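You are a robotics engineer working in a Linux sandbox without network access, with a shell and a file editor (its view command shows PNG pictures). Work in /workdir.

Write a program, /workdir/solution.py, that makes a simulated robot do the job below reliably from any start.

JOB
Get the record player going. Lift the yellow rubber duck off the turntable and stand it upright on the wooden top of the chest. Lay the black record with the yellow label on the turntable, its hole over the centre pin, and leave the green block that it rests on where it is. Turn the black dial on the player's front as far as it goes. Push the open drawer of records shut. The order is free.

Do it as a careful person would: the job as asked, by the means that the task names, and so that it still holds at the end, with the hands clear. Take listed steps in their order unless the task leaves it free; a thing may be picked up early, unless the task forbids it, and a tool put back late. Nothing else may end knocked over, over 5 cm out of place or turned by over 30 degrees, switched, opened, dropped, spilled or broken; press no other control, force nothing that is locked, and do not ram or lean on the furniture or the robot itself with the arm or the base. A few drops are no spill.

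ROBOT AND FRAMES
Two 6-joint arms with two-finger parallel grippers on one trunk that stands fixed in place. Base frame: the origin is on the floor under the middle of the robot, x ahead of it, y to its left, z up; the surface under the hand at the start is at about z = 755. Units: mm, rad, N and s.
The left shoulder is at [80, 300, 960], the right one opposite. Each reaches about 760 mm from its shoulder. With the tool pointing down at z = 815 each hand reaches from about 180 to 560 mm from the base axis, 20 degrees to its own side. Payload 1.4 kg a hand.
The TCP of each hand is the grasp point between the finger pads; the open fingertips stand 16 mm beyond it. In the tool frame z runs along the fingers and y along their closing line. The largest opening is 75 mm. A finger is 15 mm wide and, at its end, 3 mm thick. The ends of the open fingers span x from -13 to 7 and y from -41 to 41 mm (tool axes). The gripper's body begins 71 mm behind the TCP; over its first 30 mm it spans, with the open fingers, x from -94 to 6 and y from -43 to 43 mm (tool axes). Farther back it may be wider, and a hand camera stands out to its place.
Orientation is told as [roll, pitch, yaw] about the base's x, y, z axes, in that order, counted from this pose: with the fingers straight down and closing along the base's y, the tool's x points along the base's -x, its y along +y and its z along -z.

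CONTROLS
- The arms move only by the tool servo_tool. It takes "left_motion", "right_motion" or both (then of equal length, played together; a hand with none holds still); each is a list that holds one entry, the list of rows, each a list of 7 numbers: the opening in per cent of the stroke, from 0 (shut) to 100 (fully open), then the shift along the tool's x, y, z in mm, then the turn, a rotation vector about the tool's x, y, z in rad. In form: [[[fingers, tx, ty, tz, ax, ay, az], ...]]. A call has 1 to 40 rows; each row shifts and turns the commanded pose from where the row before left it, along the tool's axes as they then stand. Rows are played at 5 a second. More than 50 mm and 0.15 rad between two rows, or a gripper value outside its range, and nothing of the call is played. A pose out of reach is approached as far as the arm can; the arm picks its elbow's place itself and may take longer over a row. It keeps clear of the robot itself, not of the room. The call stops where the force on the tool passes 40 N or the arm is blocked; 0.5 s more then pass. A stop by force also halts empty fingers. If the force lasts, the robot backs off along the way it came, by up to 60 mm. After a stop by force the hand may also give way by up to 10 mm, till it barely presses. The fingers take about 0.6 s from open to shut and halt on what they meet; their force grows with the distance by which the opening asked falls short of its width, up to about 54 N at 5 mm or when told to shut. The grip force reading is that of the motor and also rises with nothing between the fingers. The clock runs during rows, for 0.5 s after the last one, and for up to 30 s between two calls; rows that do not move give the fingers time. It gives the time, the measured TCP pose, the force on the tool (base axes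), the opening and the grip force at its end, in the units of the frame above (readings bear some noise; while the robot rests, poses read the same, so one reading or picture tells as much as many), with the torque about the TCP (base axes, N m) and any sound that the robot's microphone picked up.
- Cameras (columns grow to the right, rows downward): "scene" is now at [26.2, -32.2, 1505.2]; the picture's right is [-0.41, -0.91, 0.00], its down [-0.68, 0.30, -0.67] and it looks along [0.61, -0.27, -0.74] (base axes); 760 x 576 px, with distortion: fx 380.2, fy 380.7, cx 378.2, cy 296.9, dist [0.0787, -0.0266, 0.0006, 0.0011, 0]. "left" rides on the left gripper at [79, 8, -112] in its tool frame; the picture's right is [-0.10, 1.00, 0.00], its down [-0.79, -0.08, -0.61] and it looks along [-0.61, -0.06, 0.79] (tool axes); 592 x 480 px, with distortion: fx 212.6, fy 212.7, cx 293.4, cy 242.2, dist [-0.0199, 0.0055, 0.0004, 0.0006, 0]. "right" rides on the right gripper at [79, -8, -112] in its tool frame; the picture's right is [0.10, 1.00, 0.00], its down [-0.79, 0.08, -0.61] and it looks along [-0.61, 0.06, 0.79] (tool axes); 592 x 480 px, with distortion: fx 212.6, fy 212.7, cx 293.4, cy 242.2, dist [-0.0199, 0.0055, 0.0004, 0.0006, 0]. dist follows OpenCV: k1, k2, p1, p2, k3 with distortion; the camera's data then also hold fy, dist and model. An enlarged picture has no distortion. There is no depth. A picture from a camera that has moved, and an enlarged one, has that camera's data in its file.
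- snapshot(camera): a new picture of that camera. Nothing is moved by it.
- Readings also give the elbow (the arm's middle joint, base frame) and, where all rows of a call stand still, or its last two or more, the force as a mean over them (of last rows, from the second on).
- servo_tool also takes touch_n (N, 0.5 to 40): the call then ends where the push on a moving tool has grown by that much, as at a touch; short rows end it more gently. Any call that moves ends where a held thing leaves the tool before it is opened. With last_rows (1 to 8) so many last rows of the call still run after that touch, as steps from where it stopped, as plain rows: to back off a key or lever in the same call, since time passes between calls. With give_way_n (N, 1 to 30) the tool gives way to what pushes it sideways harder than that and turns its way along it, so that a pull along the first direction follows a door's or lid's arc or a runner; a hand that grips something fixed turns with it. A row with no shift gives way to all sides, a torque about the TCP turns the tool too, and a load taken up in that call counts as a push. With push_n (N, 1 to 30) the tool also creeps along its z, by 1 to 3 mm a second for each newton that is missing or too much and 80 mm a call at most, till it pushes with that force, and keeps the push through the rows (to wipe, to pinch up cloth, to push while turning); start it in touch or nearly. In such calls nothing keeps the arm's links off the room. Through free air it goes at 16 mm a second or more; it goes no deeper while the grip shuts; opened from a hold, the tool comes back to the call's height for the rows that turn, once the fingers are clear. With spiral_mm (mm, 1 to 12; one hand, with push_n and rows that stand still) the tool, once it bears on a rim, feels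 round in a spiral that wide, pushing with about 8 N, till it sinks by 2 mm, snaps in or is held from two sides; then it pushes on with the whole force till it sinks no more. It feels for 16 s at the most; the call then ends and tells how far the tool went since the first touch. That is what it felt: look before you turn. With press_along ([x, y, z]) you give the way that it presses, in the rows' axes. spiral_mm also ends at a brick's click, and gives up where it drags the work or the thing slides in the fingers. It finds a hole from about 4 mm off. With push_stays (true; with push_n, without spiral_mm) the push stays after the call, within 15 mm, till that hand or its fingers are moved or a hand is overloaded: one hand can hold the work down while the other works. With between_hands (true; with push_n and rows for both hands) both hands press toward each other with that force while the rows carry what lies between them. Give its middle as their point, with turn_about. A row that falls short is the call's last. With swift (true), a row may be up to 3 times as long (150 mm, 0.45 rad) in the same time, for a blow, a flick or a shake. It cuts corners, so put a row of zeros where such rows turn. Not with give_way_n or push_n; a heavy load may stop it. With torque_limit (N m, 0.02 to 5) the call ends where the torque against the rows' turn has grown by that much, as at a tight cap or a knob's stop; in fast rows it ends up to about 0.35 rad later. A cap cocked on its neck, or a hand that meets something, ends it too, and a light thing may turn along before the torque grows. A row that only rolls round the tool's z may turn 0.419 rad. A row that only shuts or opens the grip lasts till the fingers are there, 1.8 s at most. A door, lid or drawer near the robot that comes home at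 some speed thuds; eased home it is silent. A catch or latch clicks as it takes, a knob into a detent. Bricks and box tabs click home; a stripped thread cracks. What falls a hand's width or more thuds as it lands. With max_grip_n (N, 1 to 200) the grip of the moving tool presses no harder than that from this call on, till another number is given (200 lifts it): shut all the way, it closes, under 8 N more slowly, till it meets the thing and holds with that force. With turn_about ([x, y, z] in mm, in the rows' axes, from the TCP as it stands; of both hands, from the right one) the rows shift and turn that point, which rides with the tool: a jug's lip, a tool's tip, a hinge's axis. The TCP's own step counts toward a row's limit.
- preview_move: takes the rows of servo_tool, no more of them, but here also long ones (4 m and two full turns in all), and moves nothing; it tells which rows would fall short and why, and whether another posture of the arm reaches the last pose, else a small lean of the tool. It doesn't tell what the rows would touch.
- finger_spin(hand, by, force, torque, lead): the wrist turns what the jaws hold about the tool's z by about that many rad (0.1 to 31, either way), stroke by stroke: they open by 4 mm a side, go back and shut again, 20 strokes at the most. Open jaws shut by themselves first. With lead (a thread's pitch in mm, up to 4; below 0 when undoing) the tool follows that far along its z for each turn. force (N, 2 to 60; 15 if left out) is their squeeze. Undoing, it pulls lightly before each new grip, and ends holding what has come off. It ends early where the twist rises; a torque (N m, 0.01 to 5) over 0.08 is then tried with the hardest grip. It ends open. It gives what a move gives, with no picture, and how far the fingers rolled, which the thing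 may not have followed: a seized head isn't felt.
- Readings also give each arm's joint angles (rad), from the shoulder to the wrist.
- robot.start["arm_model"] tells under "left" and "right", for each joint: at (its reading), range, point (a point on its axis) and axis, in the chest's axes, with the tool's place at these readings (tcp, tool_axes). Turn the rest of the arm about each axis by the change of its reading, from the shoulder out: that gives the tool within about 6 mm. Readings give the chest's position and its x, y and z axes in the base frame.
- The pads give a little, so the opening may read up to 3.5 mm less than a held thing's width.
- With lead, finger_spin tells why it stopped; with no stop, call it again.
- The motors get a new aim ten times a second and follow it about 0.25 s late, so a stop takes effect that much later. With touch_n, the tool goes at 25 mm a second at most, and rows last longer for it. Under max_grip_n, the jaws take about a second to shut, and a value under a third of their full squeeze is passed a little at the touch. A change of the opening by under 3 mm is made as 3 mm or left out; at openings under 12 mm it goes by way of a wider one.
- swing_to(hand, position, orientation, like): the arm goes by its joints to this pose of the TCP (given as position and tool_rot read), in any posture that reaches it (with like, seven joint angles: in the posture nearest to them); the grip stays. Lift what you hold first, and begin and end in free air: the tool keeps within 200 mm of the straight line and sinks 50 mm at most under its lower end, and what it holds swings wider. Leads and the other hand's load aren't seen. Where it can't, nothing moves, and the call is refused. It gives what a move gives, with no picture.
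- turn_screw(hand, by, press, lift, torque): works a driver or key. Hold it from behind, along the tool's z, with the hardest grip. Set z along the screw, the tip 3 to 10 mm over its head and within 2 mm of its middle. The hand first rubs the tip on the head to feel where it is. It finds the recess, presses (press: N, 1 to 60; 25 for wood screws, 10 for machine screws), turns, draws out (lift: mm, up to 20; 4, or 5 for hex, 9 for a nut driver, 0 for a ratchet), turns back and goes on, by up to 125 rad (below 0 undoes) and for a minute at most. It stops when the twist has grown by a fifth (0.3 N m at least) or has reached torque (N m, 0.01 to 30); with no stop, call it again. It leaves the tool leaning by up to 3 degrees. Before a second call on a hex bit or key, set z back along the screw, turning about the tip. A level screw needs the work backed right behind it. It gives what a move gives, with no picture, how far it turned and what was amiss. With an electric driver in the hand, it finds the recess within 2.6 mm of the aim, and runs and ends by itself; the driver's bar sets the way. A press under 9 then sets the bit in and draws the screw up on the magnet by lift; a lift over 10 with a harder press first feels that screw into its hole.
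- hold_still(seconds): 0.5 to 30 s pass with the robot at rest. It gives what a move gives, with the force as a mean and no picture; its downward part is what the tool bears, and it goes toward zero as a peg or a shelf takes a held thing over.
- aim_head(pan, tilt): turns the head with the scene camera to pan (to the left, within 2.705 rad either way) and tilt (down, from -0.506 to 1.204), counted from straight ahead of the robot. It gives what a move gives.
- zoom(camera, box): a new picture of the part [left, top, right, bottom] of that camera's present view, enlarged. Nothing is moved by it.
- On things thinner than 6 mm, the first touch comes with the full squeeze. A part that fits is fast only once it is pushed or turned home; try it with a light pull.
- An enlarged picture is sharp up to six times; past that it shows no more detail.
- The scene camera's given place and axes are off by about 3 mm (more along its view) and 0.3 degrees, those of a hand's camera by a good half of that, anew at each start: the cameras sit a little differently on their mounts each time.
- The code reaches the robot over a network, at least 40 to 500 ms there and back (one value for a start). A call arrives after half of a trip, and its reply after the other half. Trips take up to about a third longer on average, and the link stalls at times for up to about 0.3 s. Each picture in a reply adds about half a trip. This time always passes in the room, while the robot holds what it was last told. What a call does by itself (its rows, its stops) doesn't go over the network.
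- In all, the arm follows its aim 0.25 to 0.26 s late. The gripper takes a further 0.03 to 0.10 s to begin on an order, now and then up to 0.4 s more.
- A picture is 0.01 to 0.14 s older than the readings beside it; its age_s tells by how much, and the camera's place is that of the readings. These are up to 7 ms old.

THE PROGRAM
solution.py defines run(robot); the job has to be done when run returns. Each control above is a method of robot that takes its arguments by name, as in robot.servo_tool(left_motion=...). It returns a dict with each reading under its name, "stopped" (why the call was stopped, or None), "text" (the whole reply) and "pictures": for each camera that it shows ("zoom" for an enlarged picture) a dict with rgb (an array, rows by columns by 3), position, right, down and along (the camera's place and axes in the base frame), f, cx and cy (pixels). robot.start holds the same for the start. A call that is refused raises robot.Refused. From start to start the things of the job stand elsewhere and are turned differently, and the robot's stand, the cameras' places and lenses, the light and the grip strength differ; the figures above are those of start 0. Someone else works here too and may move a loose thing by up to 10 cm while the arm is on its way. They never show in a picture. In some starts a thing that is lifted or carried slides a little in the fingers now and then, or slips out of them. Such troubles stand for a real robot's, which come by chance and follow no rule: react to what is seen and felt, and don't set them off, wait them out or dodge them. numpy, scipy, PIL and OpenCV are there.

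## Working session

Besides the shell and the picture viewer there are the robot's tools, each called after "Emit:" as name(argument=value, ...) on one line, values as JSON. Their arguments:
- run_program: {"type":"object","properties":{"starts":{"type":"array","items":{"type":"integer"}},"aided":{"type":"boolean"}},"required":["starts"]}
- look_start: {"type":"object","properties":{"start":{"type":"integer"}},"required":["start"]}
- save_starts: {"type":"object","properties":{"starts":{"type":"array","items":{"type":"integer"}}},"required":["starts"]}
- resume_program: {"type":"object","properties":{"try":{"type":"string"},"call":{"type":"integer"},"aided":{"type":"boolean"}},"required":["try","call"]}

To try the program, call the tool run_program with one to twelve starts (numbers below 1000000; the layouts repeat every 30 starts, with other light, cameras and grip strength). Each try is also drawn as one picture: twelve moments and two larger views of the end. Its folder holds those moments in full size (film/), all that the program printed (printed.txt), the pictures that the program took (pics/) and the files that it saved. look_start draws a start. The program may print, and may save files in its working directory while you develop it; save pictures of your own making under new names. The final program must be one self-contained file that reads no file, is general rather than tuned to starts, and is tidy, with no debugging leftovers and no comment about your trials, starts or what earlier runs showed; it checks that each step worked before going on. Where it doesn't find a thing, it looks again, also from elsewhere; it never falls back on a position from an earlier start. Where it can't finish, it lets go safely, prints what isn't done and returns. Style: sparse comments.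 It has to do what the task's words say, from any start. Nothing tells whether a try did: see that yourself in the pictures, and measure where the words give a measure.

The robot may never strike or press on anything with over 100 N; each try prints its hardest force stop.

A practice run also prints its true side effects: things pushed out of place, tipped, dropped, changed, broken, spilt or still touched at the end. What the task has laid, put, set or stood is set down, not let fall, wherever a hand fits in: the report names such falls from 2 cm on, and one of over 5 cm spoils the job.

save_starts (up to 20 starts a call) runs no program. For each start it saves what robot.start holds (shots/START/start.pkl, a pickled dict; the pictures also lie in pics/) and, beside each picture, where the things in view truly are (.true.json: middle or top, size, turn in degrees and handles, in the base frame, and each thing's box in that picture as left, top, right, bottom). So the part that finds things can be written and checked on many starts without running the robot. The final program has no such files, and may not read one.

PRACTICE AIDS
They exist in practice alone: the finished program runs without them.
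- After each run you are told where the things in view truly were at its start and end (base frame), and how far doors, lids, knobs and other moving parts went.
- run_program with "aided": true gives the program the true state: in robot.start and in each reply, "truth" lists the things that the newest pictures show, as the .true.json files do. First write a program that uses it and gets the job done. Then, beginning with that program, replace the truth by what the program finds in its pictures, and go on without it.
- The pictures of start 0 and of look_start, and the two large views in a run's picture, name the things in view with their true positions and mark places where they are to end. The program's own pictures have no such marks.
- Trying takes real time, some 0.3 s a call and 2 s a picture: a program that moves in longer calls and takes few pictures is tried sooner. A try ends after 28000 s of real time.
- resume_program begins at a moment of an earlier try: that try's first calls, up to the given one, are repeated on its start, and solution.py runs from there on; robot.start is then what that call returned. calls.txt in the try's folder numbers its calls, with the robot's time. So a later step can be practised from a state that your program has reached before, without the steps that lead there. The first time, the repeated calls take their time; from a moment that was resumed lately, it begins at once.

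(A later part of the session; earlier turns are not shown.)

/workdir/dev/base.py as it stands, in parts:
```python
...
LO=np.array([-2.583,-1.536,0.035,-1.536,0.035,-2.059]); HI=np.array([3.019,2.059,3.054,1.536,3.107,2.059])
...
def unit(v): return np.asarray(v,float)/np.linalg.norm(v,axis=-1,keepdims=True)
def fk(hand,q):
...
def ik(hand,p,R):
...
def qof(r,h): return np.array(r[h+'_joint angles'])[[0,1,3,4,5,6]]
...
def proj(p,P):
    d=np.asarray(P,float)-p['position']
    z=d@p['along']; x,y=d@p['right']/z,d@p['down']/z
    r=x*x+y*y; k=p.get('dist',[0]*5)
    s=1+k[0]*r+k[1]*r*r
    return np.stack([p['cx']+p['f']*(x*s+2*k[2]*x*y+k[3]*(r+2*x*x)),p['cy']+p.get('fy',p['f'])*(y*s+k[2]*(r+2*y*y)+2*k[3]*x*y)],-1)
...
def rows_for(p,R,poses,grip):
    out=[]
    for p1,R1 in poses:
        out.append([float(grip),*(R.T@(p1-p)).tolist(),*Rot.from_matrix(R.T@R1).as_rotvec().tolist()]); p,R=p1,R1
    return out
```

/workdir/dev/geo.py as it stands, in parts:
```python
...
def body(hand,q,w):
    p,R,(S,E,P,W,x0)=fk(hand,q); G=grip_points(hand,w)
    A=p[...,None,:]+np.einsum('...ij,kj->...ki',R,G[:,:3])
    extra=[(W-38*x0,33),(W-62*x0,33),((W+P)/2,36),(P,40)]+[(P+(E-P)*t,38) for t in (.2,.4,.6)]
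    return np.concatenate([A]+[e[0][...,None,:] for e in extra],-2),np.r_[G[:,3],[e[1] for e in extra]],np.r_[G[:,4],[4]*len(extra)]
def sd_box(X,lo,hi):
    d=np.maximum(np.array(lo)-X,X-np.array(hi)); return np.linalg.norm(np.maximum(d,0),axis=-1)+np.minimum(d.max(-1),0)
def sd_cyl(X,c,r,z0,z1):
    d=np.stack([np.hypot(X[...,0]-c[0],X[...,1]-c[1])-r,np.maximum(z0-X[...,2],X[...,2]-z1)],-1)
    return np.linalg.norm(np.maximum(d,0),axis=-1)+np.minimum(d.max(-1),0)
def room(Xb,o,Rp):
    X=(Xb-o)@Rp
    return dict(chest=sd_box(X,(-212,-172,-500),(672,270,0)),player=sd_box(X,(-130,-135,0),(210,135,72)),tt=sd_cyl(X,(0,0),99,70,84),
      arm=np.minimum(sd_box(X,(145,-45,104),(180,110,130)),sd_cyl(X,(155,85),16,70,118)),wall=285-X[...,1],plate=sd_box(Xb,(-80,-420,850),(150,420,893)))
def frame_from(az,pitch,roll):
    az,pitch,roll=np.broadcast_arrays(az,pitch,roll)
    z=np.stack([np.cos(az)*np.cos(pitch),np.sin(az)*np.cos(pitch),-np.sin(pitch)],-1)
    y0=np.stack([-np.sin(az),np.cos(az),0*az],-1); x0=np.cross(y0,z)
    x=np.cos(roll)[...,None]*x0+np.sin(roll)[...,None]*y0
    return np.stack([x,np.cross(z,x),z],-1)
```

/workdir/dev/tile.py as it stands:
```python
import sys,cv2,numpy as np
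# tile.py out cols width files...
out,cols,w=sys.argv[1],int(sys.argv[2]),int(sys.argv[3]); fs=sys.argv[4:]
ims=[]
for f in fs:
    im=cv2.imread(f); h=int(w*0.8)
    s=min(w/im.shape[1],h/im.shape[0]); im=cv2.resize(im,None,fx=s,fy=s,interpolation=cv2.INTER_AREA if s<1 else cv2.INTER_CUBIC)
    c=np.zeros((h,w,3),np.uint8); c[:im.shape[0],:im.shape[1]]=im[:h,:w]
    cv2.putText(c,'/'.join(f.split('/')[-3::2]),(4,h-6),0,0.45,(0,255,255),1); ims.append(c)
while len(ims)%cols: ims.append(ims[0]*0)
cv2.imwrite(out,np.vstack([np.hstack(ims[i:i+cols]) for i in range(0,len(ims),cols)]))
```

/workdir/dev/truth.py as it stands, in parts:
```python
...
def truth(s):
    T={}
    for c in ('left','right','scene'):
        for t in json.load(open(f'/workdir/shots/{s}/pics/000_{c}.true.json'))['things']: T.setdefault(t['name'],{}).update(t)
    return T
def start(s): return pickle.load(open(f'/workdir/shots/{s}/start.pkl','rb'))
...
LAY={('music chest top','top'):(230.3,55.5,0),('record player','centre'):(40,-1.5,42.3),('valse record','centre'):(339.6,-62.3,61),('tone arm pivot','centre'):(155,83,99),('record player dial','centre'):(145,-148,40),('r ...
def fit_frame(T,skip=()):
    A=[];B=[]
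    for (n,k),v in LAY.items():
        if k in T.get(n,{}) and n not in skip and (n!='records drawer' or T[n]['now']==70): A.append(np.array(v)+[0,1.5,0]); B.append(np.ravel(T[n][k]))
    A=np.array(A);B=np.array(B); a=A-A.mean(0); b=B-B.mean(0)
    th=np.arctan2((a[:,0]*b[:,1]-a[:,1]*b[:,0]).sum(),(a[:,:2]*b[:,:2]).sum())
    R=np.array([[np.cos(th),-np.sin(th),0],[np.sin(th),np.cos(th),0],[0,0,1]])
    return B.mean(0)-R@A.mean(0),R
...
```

```bash
cd /workdir/dev; cat > motion.py <<'E'
FRICTION=np.array([0.004,0.012,0.008,0.005,0.006,0.005])
class Arm:
    def __init__(s,robot,hand):
        s.robot,s.hand=robot,hand; s.r=robot.start; s.lag=np.zeros(6); s.grip=100
    @property
    def q(s): return qof(s.r,s.hand)
    def follow(s,qs,grip=None,speed=1.0,**kw):
        if grip is not None: s.grip=grip
        dense=[s.q]
        for q in qs:
            a=dense[-1]; t=np.linspace(0,1,9)[:,None]; p,R,_=fk(s.hand,a+t*(q-a))
            n=max(np.linalg.norm(np.diff(p,axis=0),axis=1).sum()/30,(Rot.from_matrix(R[:-1]).inv()*Rot.from_matrix(R[1:])).magnitude().sum()/0.1,np.abs(q-a).max()/0.12)
            n=max(1,int(np.ceil(n/speed))); dense+=[a+(q-a)*(k+1)/n for k in range(n)]
        dense=np.array(dense)
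        for i in range(1,len(dense),38):
            q0=s.q; c0=q0-s.lag; lag=s.lag.copy(); cs=[]; prev=q0
            for q in dense[i:i+38]:
                lag=np.clip(lag-(q-prev)*6,-FRICTION,FRICTION); cs.append(np.clip(q-lag,LO+0.003,HI-0.003)); prev=q
            p,R,_=fk(s.hand,c0)
            rows=rows_for(p,R,[fk(s.hand,c)[:2] for c in cs],s.grip)
            s.r=s.robot.servo_tool(**{s.hand+'_motion':[rows]},**kw)
            s.lag=np.clip(s.q-cs[-1],-FRICTION,FRICTION)
            if s.r['stopped']: print('stopped',s.r['stopped']); break
        return s.r
def plan(hand,qa,qb,clear,need,rng=np.random.default_rng(0)):
    def score(path):
        pts=np.concatenate([np.linspace(a,b,max(2,int(np.abs(b-a).max()/0.06)+1)) for a,b in zip(path,path[1:])])
        return clear(pts).min()
    need=min(need,clear(np.array([qa,qb])).min()-1)
    if score([qa,qb])>=need: return [qb]
    best=None
    for i in range(600):
        k=1+(i%2); t=np.sort(rng.random(k))[:,None]
        v=np.clip(qa+t*(qb-qa)+rng.normal(0,1,(k,6))*rng.uniform(.05,.6)*[.7,1,1,1,1,.6]+[0,-.2,0,0,0,0],LO+.05,HI-.05)
        path=[qa,*v,qb]; L=sum(np.linalg.norm((b-a)*[2,2,1.5,1,1,.5]) for a,b in zip(path,path[1:]))
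        if (best is None or L<best[0]) and score(path)>=need: best=(L,path[1:])
    return best and best[1]
E
cat > exp1.py <<'E'
def run(robot):
    D=np.radians
    T={}
    for t in robot.start['truth']: T.setdefault(t['name'],{}).update(t)
    o,Rp=fit_frame(T); yaw=np.arctan2(Rp[1,0],Rp[0,0]); h='right'
    arm=Arm(robot,h); rec=np.array(T['valse record']['centre']); d=T['rubber duck']; duck=np.array(d['centre'])
    def clear(q,w=75):
        X,r,g=body(h,q,w); R=room(X,o,Rp); R['rec']=sd_cyl(X,rec,88,0,rec[2]+1); R['duck']=sd_cyl(X,duck,45,0,duck[2]+38)
        R['drawer']=sd_box((X-o)@Rp,(-200,-260,-200),(230,0,-50))
        return (np.min(list(R.values()),0)-r).min(-1)
    log=[]
    def visit(tag,p,R,score,w=75):
        q,m=ik(h,p,R); mar=np.minimum(q-LO,HI-q).min(-1); ok=(m>4)&(mar>0.06)
        if not ok.any(): print(tag,'none'); return
        c=clear(q[ok],w); i=np.argmax(np.minimum(c,35)+score[ok]); g=q[ok][i]
        if c[i]<18: print(tag,'tight',c[i]); return
        path=plan(h,arm.q,g,lambda q:clear(q,w),50)
        if path is None: print(tag,'no path'); return
        arm.follow(path,grip=w/.75); e1=fk(h,arm.q)[0]-fk(h,g)[0]; dq=arm.q-g
        arm.follow([g]); e2=fk(h,arm.q)[0]-fk(h,g)[0]
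        print(tag,len(path),np.round(c[i]),np.round(g,2),'err',np.round(e1,1),np.round(dq,3),np.round(e2,1),np.round(arm.q-g,3))
        r=dict(arm.r); r.pop('truth',0)
        sc=robot.snapshot(camera='scene')['pictures']['scene']
        log.append((tag,r,robot.snapshot(camera=h)['pictures'][h],sc))
    a=D(d['yaw']); head=duck+np.array([np.cos(a),np.sin(a),0])*12+[0,0,17]; b=np.arctan2(head[1]+300,head[0]-60)
    A,P,Ro=[x.ravel() for x in np.meshgrid(D(np.arange(-50,51,5)),D(np.arange(0,81,3)),D(np.arange(-40,41,10)))]
    R=frame_from(b+A,P,Ro)
    visit('duck far',head-150*R[...,2]+[0,0,60],R,-10*np.abs(Ro)-30*np.abs(P-0.8)-5*np.abs(A))
    visit('duck',head-85*R[...,2]+[0,0,10],R,-10*np.abs(Ro)-30*np.abs(P-0.5)-5*np.abs(A))
    A,P=[x.ravel() for x in np.meshgrid(D(np.arange(45,130,3)),D(np.arange(0,13,1.)))]
    R=frame_from(yaw+A,P,-np.pi/2)
    visit('put',o+[0,0,150]-150*R[...,2],R,-50*np.abs(P-D(7))-10*np.abs(A-1.57),20)
    visit('rec high',rec+[0,0,70]-135*R[...,2],R,-100*P,40)
    visit('rec',rec-135*R[...,2],R,-100*P,40)
    P=D(np.arange(0,60,3.))
    for ro in (0,np.pi):
        R=frame_from(yaw+np.pi/2,P,ro)
        visit('dial',o+Rp@[144.6,-153,40]-65*R[...,2],R,-20*np.abs(P-0.45),40)
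    pickle.dump((o,Rp,T,log),open('log.pkl','wb'))
E
cat > build.sh <<'E'
#!/bin/bash
cd /workdir/dev
( cat base.py; tail -n +2 geo.py; sed -n '/^LAY/,/^def loadpic/p' truth.py | head -n -1; cat motion.py $1 ) > ../solution.py
E
chmod +x build.sh; ./build.sh exp1.py; python3 -m py_compile ../solution.py
```

```text
(no output)
```

Emit:
run_program(starts=[1,2], aided=true)

```text
start 1: the program ran to its end; ended at 35 s after 28 calls; force stops 0; side effects: none; picture: runs/006_start1/film.png
truly, at the start (base frame, mm): rubber duck middle [726.0, -78.0, 874.0], turned -13.0 degrees; music chest top top [634.0, -245.0, 752.0], turned -134.0 degrees; valse record middle [473.0, -241.0, 813.0], turned -44.0 degrees; turntable top [754.0, -40.0, 836.0], turned -134.0 degrees; record player dial middle [548.0, -42.0, 792.0], turned to 0.0 degrees (shut 0.0, open 60.0); records drawer middle [702.0, -8.0, 624.0], slid to 70.0 (shut 0.0, open 299.0); block of soap middle [473.0, -241.0, 782.0], turned -44.0 degrees; cards drawer middle [450.0, -366.0, 624.0], slid to 0.0 (shut 0.0, open 299.0); tone arm middle [667.0, -172.0, 866.0], turned to -13.6 degrees (shut -14.0, open 0.0); tone arm pivot middle [706.0, -210.0, 851.0], turned to 0.0 degrees (shut 0.0, open 36.0); record player cord middle [776.0, -316.0, 769.0]; record player plug middle [789.0, -396.0, 852.0], turned -134.0 degrees; record player middle [726.0, -68.0, 794.0], turned -134.0 degrees; maps drawer middle [450.0, -366.0, 472.0], slid to 0.0 (shut 0.0, open 299.0); tango record middle [600.0, -42.0, 587.0], turned -36.0 degrees; turntable middle [754.0, -40.0, 831.0], turned to -0.0 degrees (shut 0.0, open 360.0)
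truly, at the end (base frame, mm): rubber duck middle [726.0, -78.0, 874.0], turned -13.0 degrees; music chest top top [634.0, -245.0, 752.0], turned -134.0 degrees; valse record middle [473.0, -241.0, 813.0], turned -44.0 degrees; turntable top [754.0, -40.0, 836.0], turned -134.0 degrees; record player dial middle [548.0, -42.0, 792.0], turned to 0.0 degrees (shut 0.0, open 60.0); records drawer middle [702.0, -8.0, 624.0], slid to 70.0 (shut 0.0, open 299.0); record player middle [726.0, -68.0, 794.0], turned -134.0 degrees; tone arm middle [667.0, -172.0, 866.0], turned to -13.6 degrees (shut -14.0, open 0.0); block of soap middle [473.0, -241.0, 782.0], turned -44.0 degrees; turntable middle [754.0, -40.0, 831.0], turned to -0.0 degrees (shut 0.0, open 360.0); tango record middle [600.0, -42.0, 587.0], turned -36.0 degrees; tone arm pivot middle [706.0, -210.0, 851.0], turned to 0.0 degrees (shut 0.0, open 36.0); gavotte record middle [733.0, 94.0, 587.0], turned 57.0 degrees; java record middle [735.0, -176.0, 587.0], turned 152.0 degrees; record player cord middle [776.0, -316.0, 769.0]; cards drawer middle [450.0, -366.0, 624.0], slid to 0.0 (shut 0.0, open 299.0)
truly, parts that move: record player dial turns from 0 (shut) to 60 (open) degrees: 0 at the start, 0 to 0 on the way, 0 at the end; records drawer slides from 0 (shut) to 299 (open) mm: 70 at the start, 70 to 70 on the way, 70 at the end; cards drawer slides from 0 (shut) to 299 (open) mm: 0 at the start, 0 to 0 on the way, 0 at the end; tone arm turns from -14 (shut) to 0 (open) degrees: -13.6 at the start, -13.6 to -13.6 on the way, -13.6 at the end; tone arm pivot turns from 0 (shut) to 36 (open) degrees: 0 at the start, 0 to 0 on the way, 0 at the end; maps drawer slides from 0 (shut) to 299 (open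) mm: 0 at the start, 0 to 0 on the way, 0 at the end; turntable turns from 0 (shut) to 360 (open) degrees: -0 at the start, -0 to -0 on the way, -0 at the end; candles drawer slides from 0 (shut) to 299 (open) mm: 0 at the start, 0 to 0 on the way, 0 at the end
duck far 1 134.0 [ 0.31  0.73  0.79  0.74  1.57 -0.  ] err [-3.1  2.  -0.6] [ 0.003 -0.005  0.007  0.006 -0.005  0.005] [1.9 0.1 2.1] [-0.002  0.002 -0.005 -0.006 -0.004  0.002]
duck 1 34.0 [0.14 0.96 0.88 0.35 1.05 0.01] err [ 3.5 -2.2  0.3] [-0.002  0.01  -0.017  0.002  0.007 -0.   ] [-0.8  1.  -4.8] [ 0.001  0.008  0.001 -0.    -0.005  0.004]
put 2 80.0 [ 0.79  1.39  0.59 -0.09  2.74 -1.27] err [-0.   1.7  4. ] [ 0.002 -0.012  0.008 -0.002 -0.007  0.004] [ 0.3 -1.7 -0.4] [-0.002 -0.005  0.008  0.005 -0.001  0.001]
rec high 2 64.0 [0.93 0.91 1.63 1.45 3.04 0.85] err [-1.4  0.1 -6. ] [ 0.003  0.011  0.004 -0.022 -0.008 -0.014] [ 2.5  2.8 -0.4] [-0.001  0.006 -0.02   0.013  0.003  0.05 ]
rec 1 34.0 [0.93 1.17 1.52 1.44 3.05 0.99] err [-2.2 -1.2  2.4] [ 0.003 -0.007  0.011  0.015 -0.002  0.017] [-0.6 -1.4  2.4] [ 0.    -0.007  0.013 -0.001  0.005 -0.016]
dial 2 57.0 [0.81 1.31 0.51 1.35 2.57 1.6 ] err [ 0.1  2.1 -6.9] [ 0.004  0.061 -0.091  0.043  0.008 -0.003] [-1.2 -1.8 -7. ] [-0.001  0.001  0.027 -0.017  0.001 -0.   ]
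dial 2 49.0 [ 0.85  1.34  0.51  1.33  2.3  -1.51] err [-0.2 -0.4 -3.5] [-0.001  0.025 -0.038  0.023 -0.003  0.   ] [-2.9 -1.4 -5.8] [ 0.002 -0.006  0.035 -0.014 -0.001 -0.002]

start 2: the program ran to its end; ended at 33 s after 28 calls; force stops 0; side effects: none; picture: runs/006_start2/film.png
truly, at the start (base frame, mm): rubber duck middle [534.0, -541.0, 882.0], turned -135.0 degrees; music chest top top [283.0, -642.0, 760.0], turned -175.0 degrees; valse record middle [162.0, -535.0, 820.0], turned -85.0 degrees; turntable top [506.0, -562.0, 843.0], turned -175.0 degrees; record player dial middle [348.0, -431.0, 799.0], turned to 0.0 degrees (shut 0.0, open 60.0); records drawer middle [487.0, -505.0, 631.0], slid to 70.0 (shut 0.0, open 299.0); block of soap middle [162.0, -535.0, 789.0], turned -85.0 degrees; tone arm middle [355.0, -607.0, 874.0], turned to -13.8 degrees (shut -14.0, open 0.0); tone arm pivot middle [360.0, -661.0, 858.0], turned to -0.0 degrees (shut 0.0, open 36.0); record player cord middle [345.0, -788.0, 776.0]; record player plug middle [303.0, -857.0, 859.0], turned -175.0 degrees; cards drawer middle [63.0, -615.0, 631.0], slid to 0.0 (shut 0.0, open 299.0); record player middle [466.0, -566.0, 802.0], turned -175.0 degrees; turntable middle [506.0, -562.0, 838.0], turned to 0.0 degrees (shut 0.0, open 360.0); tango record middle [387.0, -465.0, 595.0], turned -77.0 degrees; candle snuffer middle [440.0, 324.0, 477.0], turned 100.0 degrees
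truly, at the end (base frame, mm): rubber duck middle [534.0, -541.0, 882.0], turned -135.0 degrees; music chest top top [283.0, -642.0, 760.0], turned -175.0 degrees; valse record middle [162.0, -535.0, 820.0], turned -85.0 degrees; turntable top [506.0, -562.0, 843.0], turned -175.0 degrees; record player dial middle [348.0, -431.0, 799.0], turned to 0.0 degrees (shut 0.0, open 60.0); records drawer middle [487.0, -505.0, 631.0], slid to 70.0 (shut 0.0, open 299.0); record player middle [466.0, -566.0, 802.0], turned -175.0 degrees; tone arm middle [355.0, -607.0, 874.0], turned to -13.8 degrees (shut -14.0, open 0.0); block of soap middle [162.0, -535.0, 789.0], turned -85.0 degrees; turntable middle [506.0, -562.0, 838.0], turned to 0.0 degrees (shut 0.0, open 360.0); tango record middle [387.0, -465.0, 595.0], turned -77.0 degrees; tone arm pivot middle [360.0, -661.0, 858.0], turned to -0.0 degrees (shut 0.0, open 36.0); gavotte record middle [576.0, -447.0, 595.0], turned 17.0 degrees; candle snuffer middle [440.0, 324.0, 477.0], turned 100.0 degrees; cards drawer middle [63.0, -615.0, 631.0], slid to 0.0 (shut 0.0, open 299.0); record player cord middle [345.0, -788.0, 776.0]
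truly, parts that move: record player dial turns from 0 (shut) to 60 (open) degrees: 0 at the start, 0 to 0 on the way, 0 at the end; records drawer slides from 0 (shut) to 299 (open) mm: 70 at the start, 70 to 70 on the way, 70 at the end; tone arm turns from -14 (shut) to 0 (open) degrees: -13.8 at the start, -13.8 to -13.8 on the way, -13.8 at the end; tone arm pivot turns from 0 (shut) to 36 (open) degrees: -0 at the start, -0 to -0 on the way, -0 at the end; cards drawer slides from 0 (shut) to 299 (open) mm: 0 at the start, 0 to 0 on the way, 0 at the end; turntable turns from 0 (shut) to 360 (open) degrees: 0 at the start, 0 to 0 on the way, 0 at the end; lighter button slides from 0 (shut) to 4 (open) mm: -0 at the start, -0 to -0 on the way, -0 at the end; turntable turns from 0 (shut) to 360 (open) degrees: 0 at the start, 0 to 0 on the way, 0 at the end
duck far 2 145.0 [-0.49  0.06  1.59  0.71  1.57 -0.  ] err [-1.4  1.6 -0.3] [ 0.002 -0.005  0.004  0.004  0.     0.   ] [0.4 0.1 0.8] [-0.002  0.    -0.003  0.001 -0.007  0.   ]
duck 1 35.0 [-0.54  0.09  2.18 -0.18  1.45 -0.07] err [1.7 0.3 0.5] [ 0.002  0.004 -0.007  0.003 -0.001 -0.   ] [ 0.5 -0.9 -0.7] [ 0.     0.004 -0.001 -0.004  0.003 -0.   ]
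put 3 74.0 [0.12 0.97 1.2  1.14 3.02 0.16] err [ 1.9 -2.2  0.4] [-0.005 -0.003  0.003 -0.031  0.005 -0.018] [-0.1 -0.6  0.5] [-0.001  0.004 -0.007  0.012  0.003  0.006]
rec high 2 32.0 [0.21 0.53 2.32 1.47 2.68 1.21] err [7.1 0.7 1.5] [ 0.001 -0.003 -0.024  0.007  0.007 -0.017] [6.3 0.9 1.5] [ 0.002 -0.003 -0.022  0.007  0.005 -0.017]
rec 2 32.0 [0.03 0.92 1.98 1.47 2.61 1.27] err [1.5 0.1 2.5] [ 0.003 -0.011  0.001  0.003  0.004 -0.004] [-0.4  0.4 -1.9] [ 0.     0.001  0.001 -0.009 -0.003 -0.001]
dial 1 60.0 [0.22 0.41 2.24 0.74 2.66 1.84] err [-0.5  0.8  0.4] [ 0.002 -0.004  0.001  0.005 -0.004  0.009] [ 0.4 -0.1 -0. ] [-0.001 -0.002  0.001 -0.002 -0.002  0.007]
dial 2 61.0 [ 0.36  0.75  2.15  0.72  2.61 -1.03] err [2.8 1.2 0.7] [ 0.001  0.007 -0.014  0.008  0.007  0.012] [ 0.9 -0.7 -0.4] [-0.004  0.003 -0.004  0.     0.    -0.007]
```

```bash
cd /workdir; python3 dev/tile.py dev/t.jpg 4 495 $(ls runs/006_start1/pics/*right.png | tail -n 7) $(ls runs/006_start1/pics/*scene.png | sed -n 4p)  $(ls runs/006_start2/pics/*right.png | tail -n 7) $(ls runs/006_start2/pics/*scene.png | sed -n 6p)
```

```text
(no output)
```

View /workdir/dev/t.jpg

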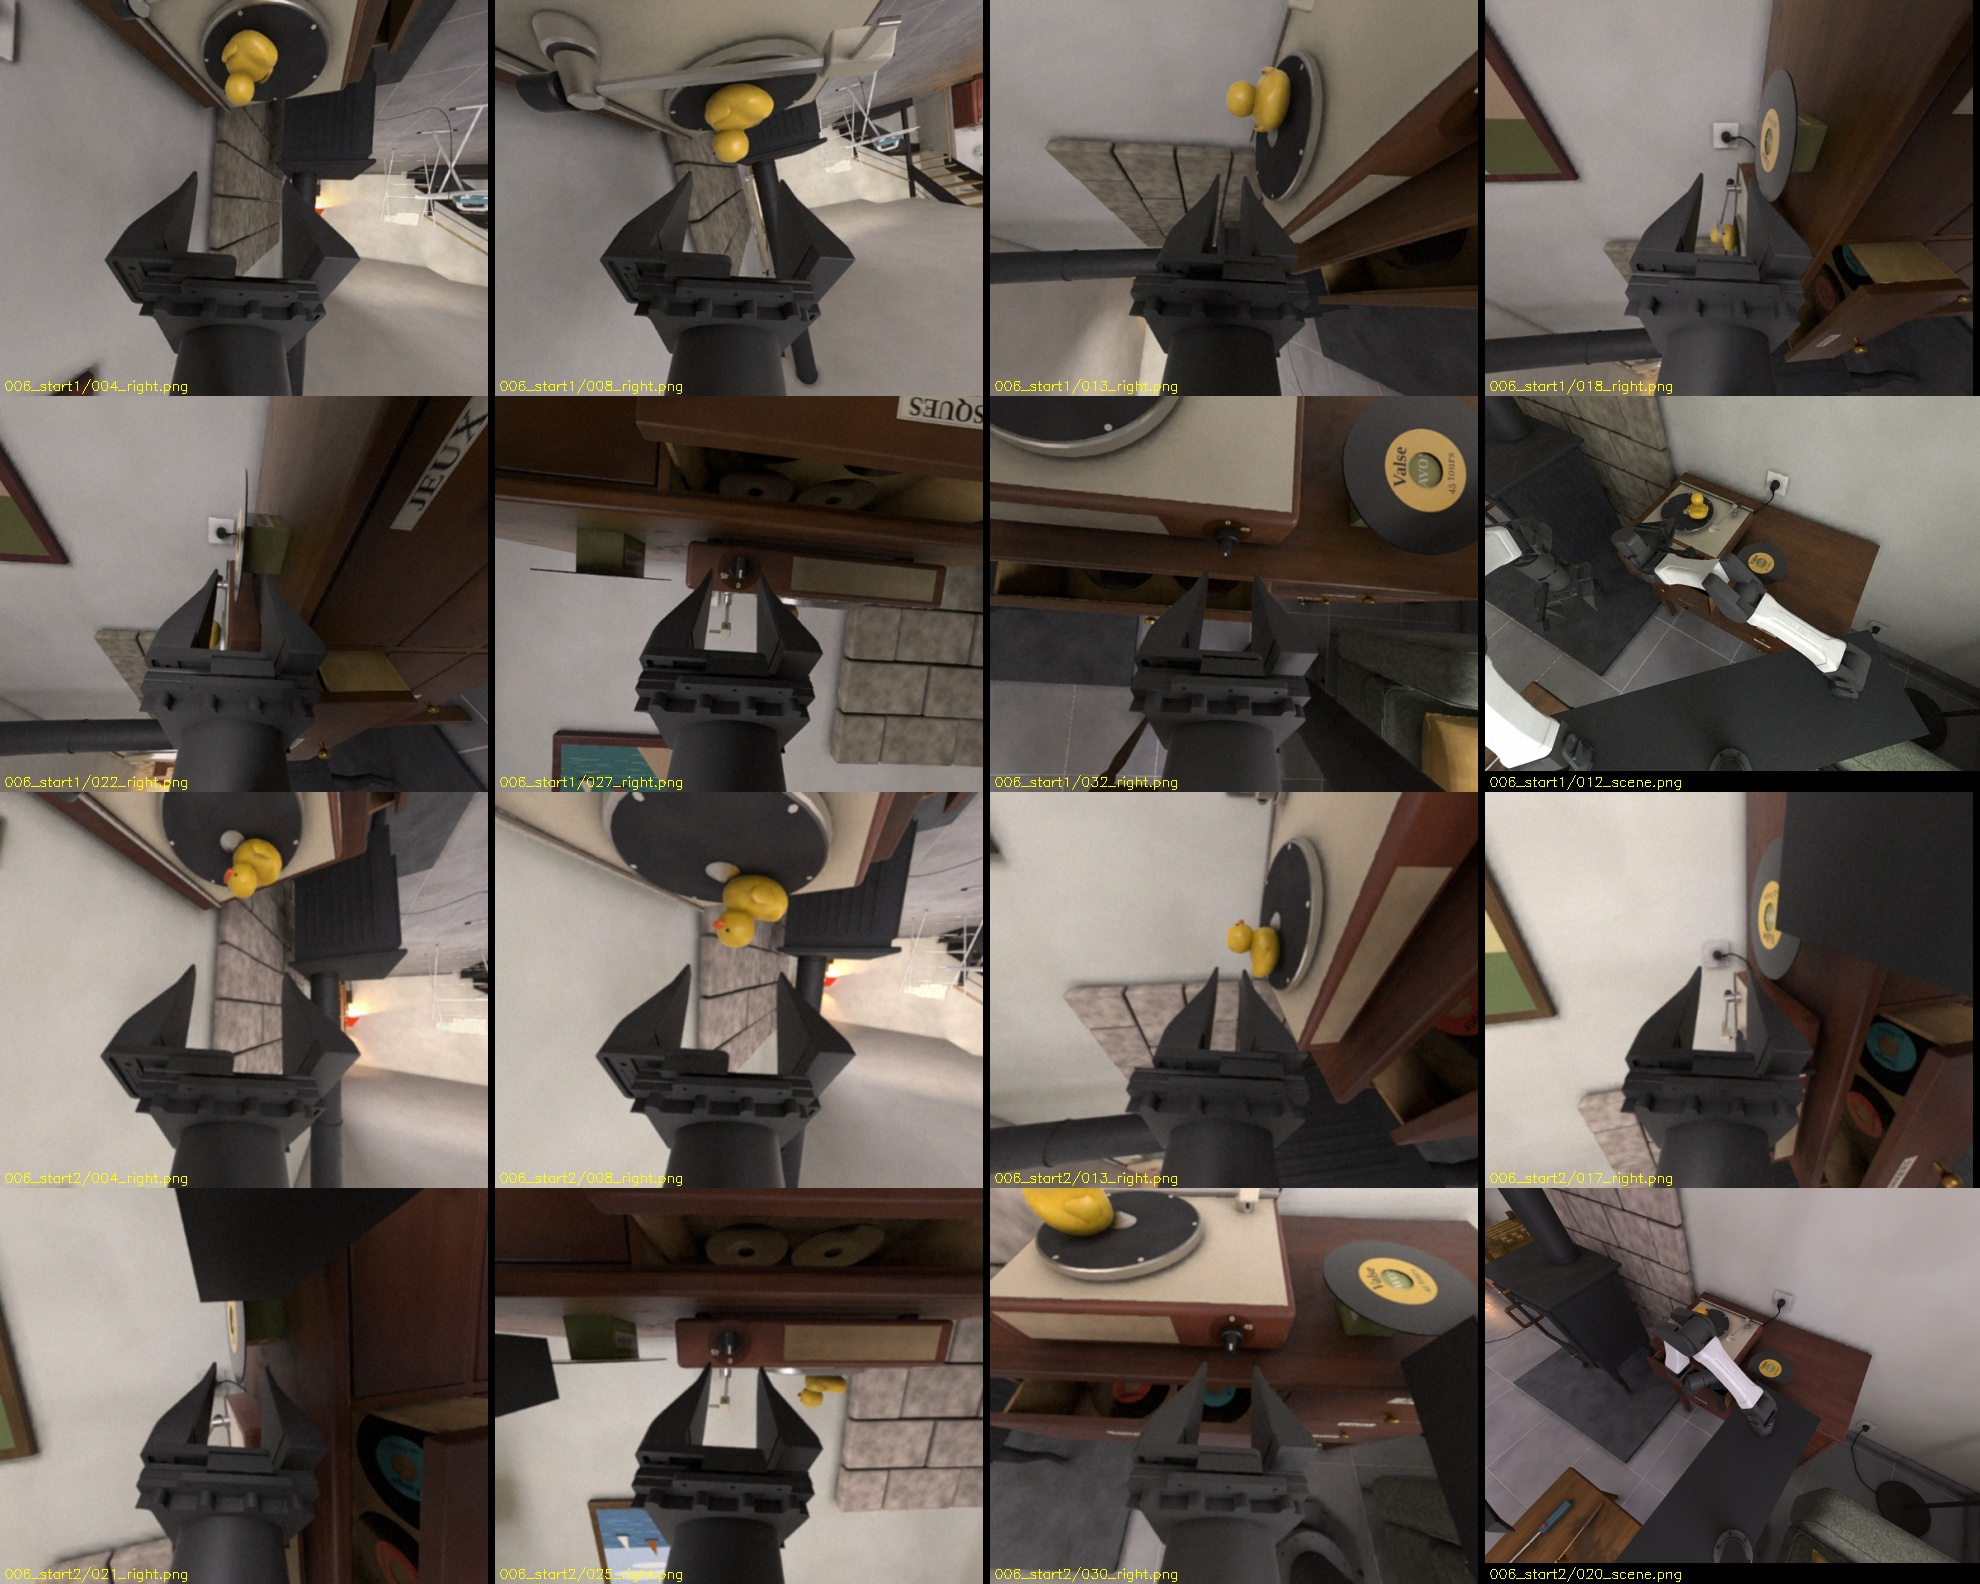

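```bash
cd /workdir; python3 - <<'E'
import sys; sys.path.insert(0,'dev')
from truth import *; from base import *
np.set_printoptions(precision=1,suppress=True,linewidth=200)
o,Rp,T,log=pickle.load(open('runs/006_start2/log.pkl','rb'))
ims=[]
def draw(p,lo,hi):
    im=np.clip((p['rgb'][:,:,::-1]/255.)**0.55*255,0,255).astype(np.uint8).copy()
    C=np.array([[x,y,z] for x in (lo[0],hi[0]) for y in (lo[1],hi[1]) for z in (lo[2],hi[2])],float)
    for i in range(8):
        for j in range(i):
            if (C[i]!=C[j]).sum()==1:
                P=np.linspace(C[i],C[j],120); P=P[unit(P-p['position'])@p['along']>0.45]
                for u in proj(p,P): cv2.circle(im,tuple(np.round(u).astype(int)),1,(0,0,255),-1)
    return cv2.resize(im,(660,520))
lo,hi=(-72,-410,790),(148,410,893)
for i in (3,4,5,6): ims.append(draw(log[i][2],lo,hi))
ims.append(draw(log[2][3],lo,hi))
ims.append(draw(pickle.load(open('runs/006_start1/log.pkl','rb'))[3][2][3],lo,hi))
cv2.imwrite('dev/t.jpg',np.vstack([np.hstack(ims[:3]),np.hstack(ims[3:])]))
E
```

```text
(no output)
```

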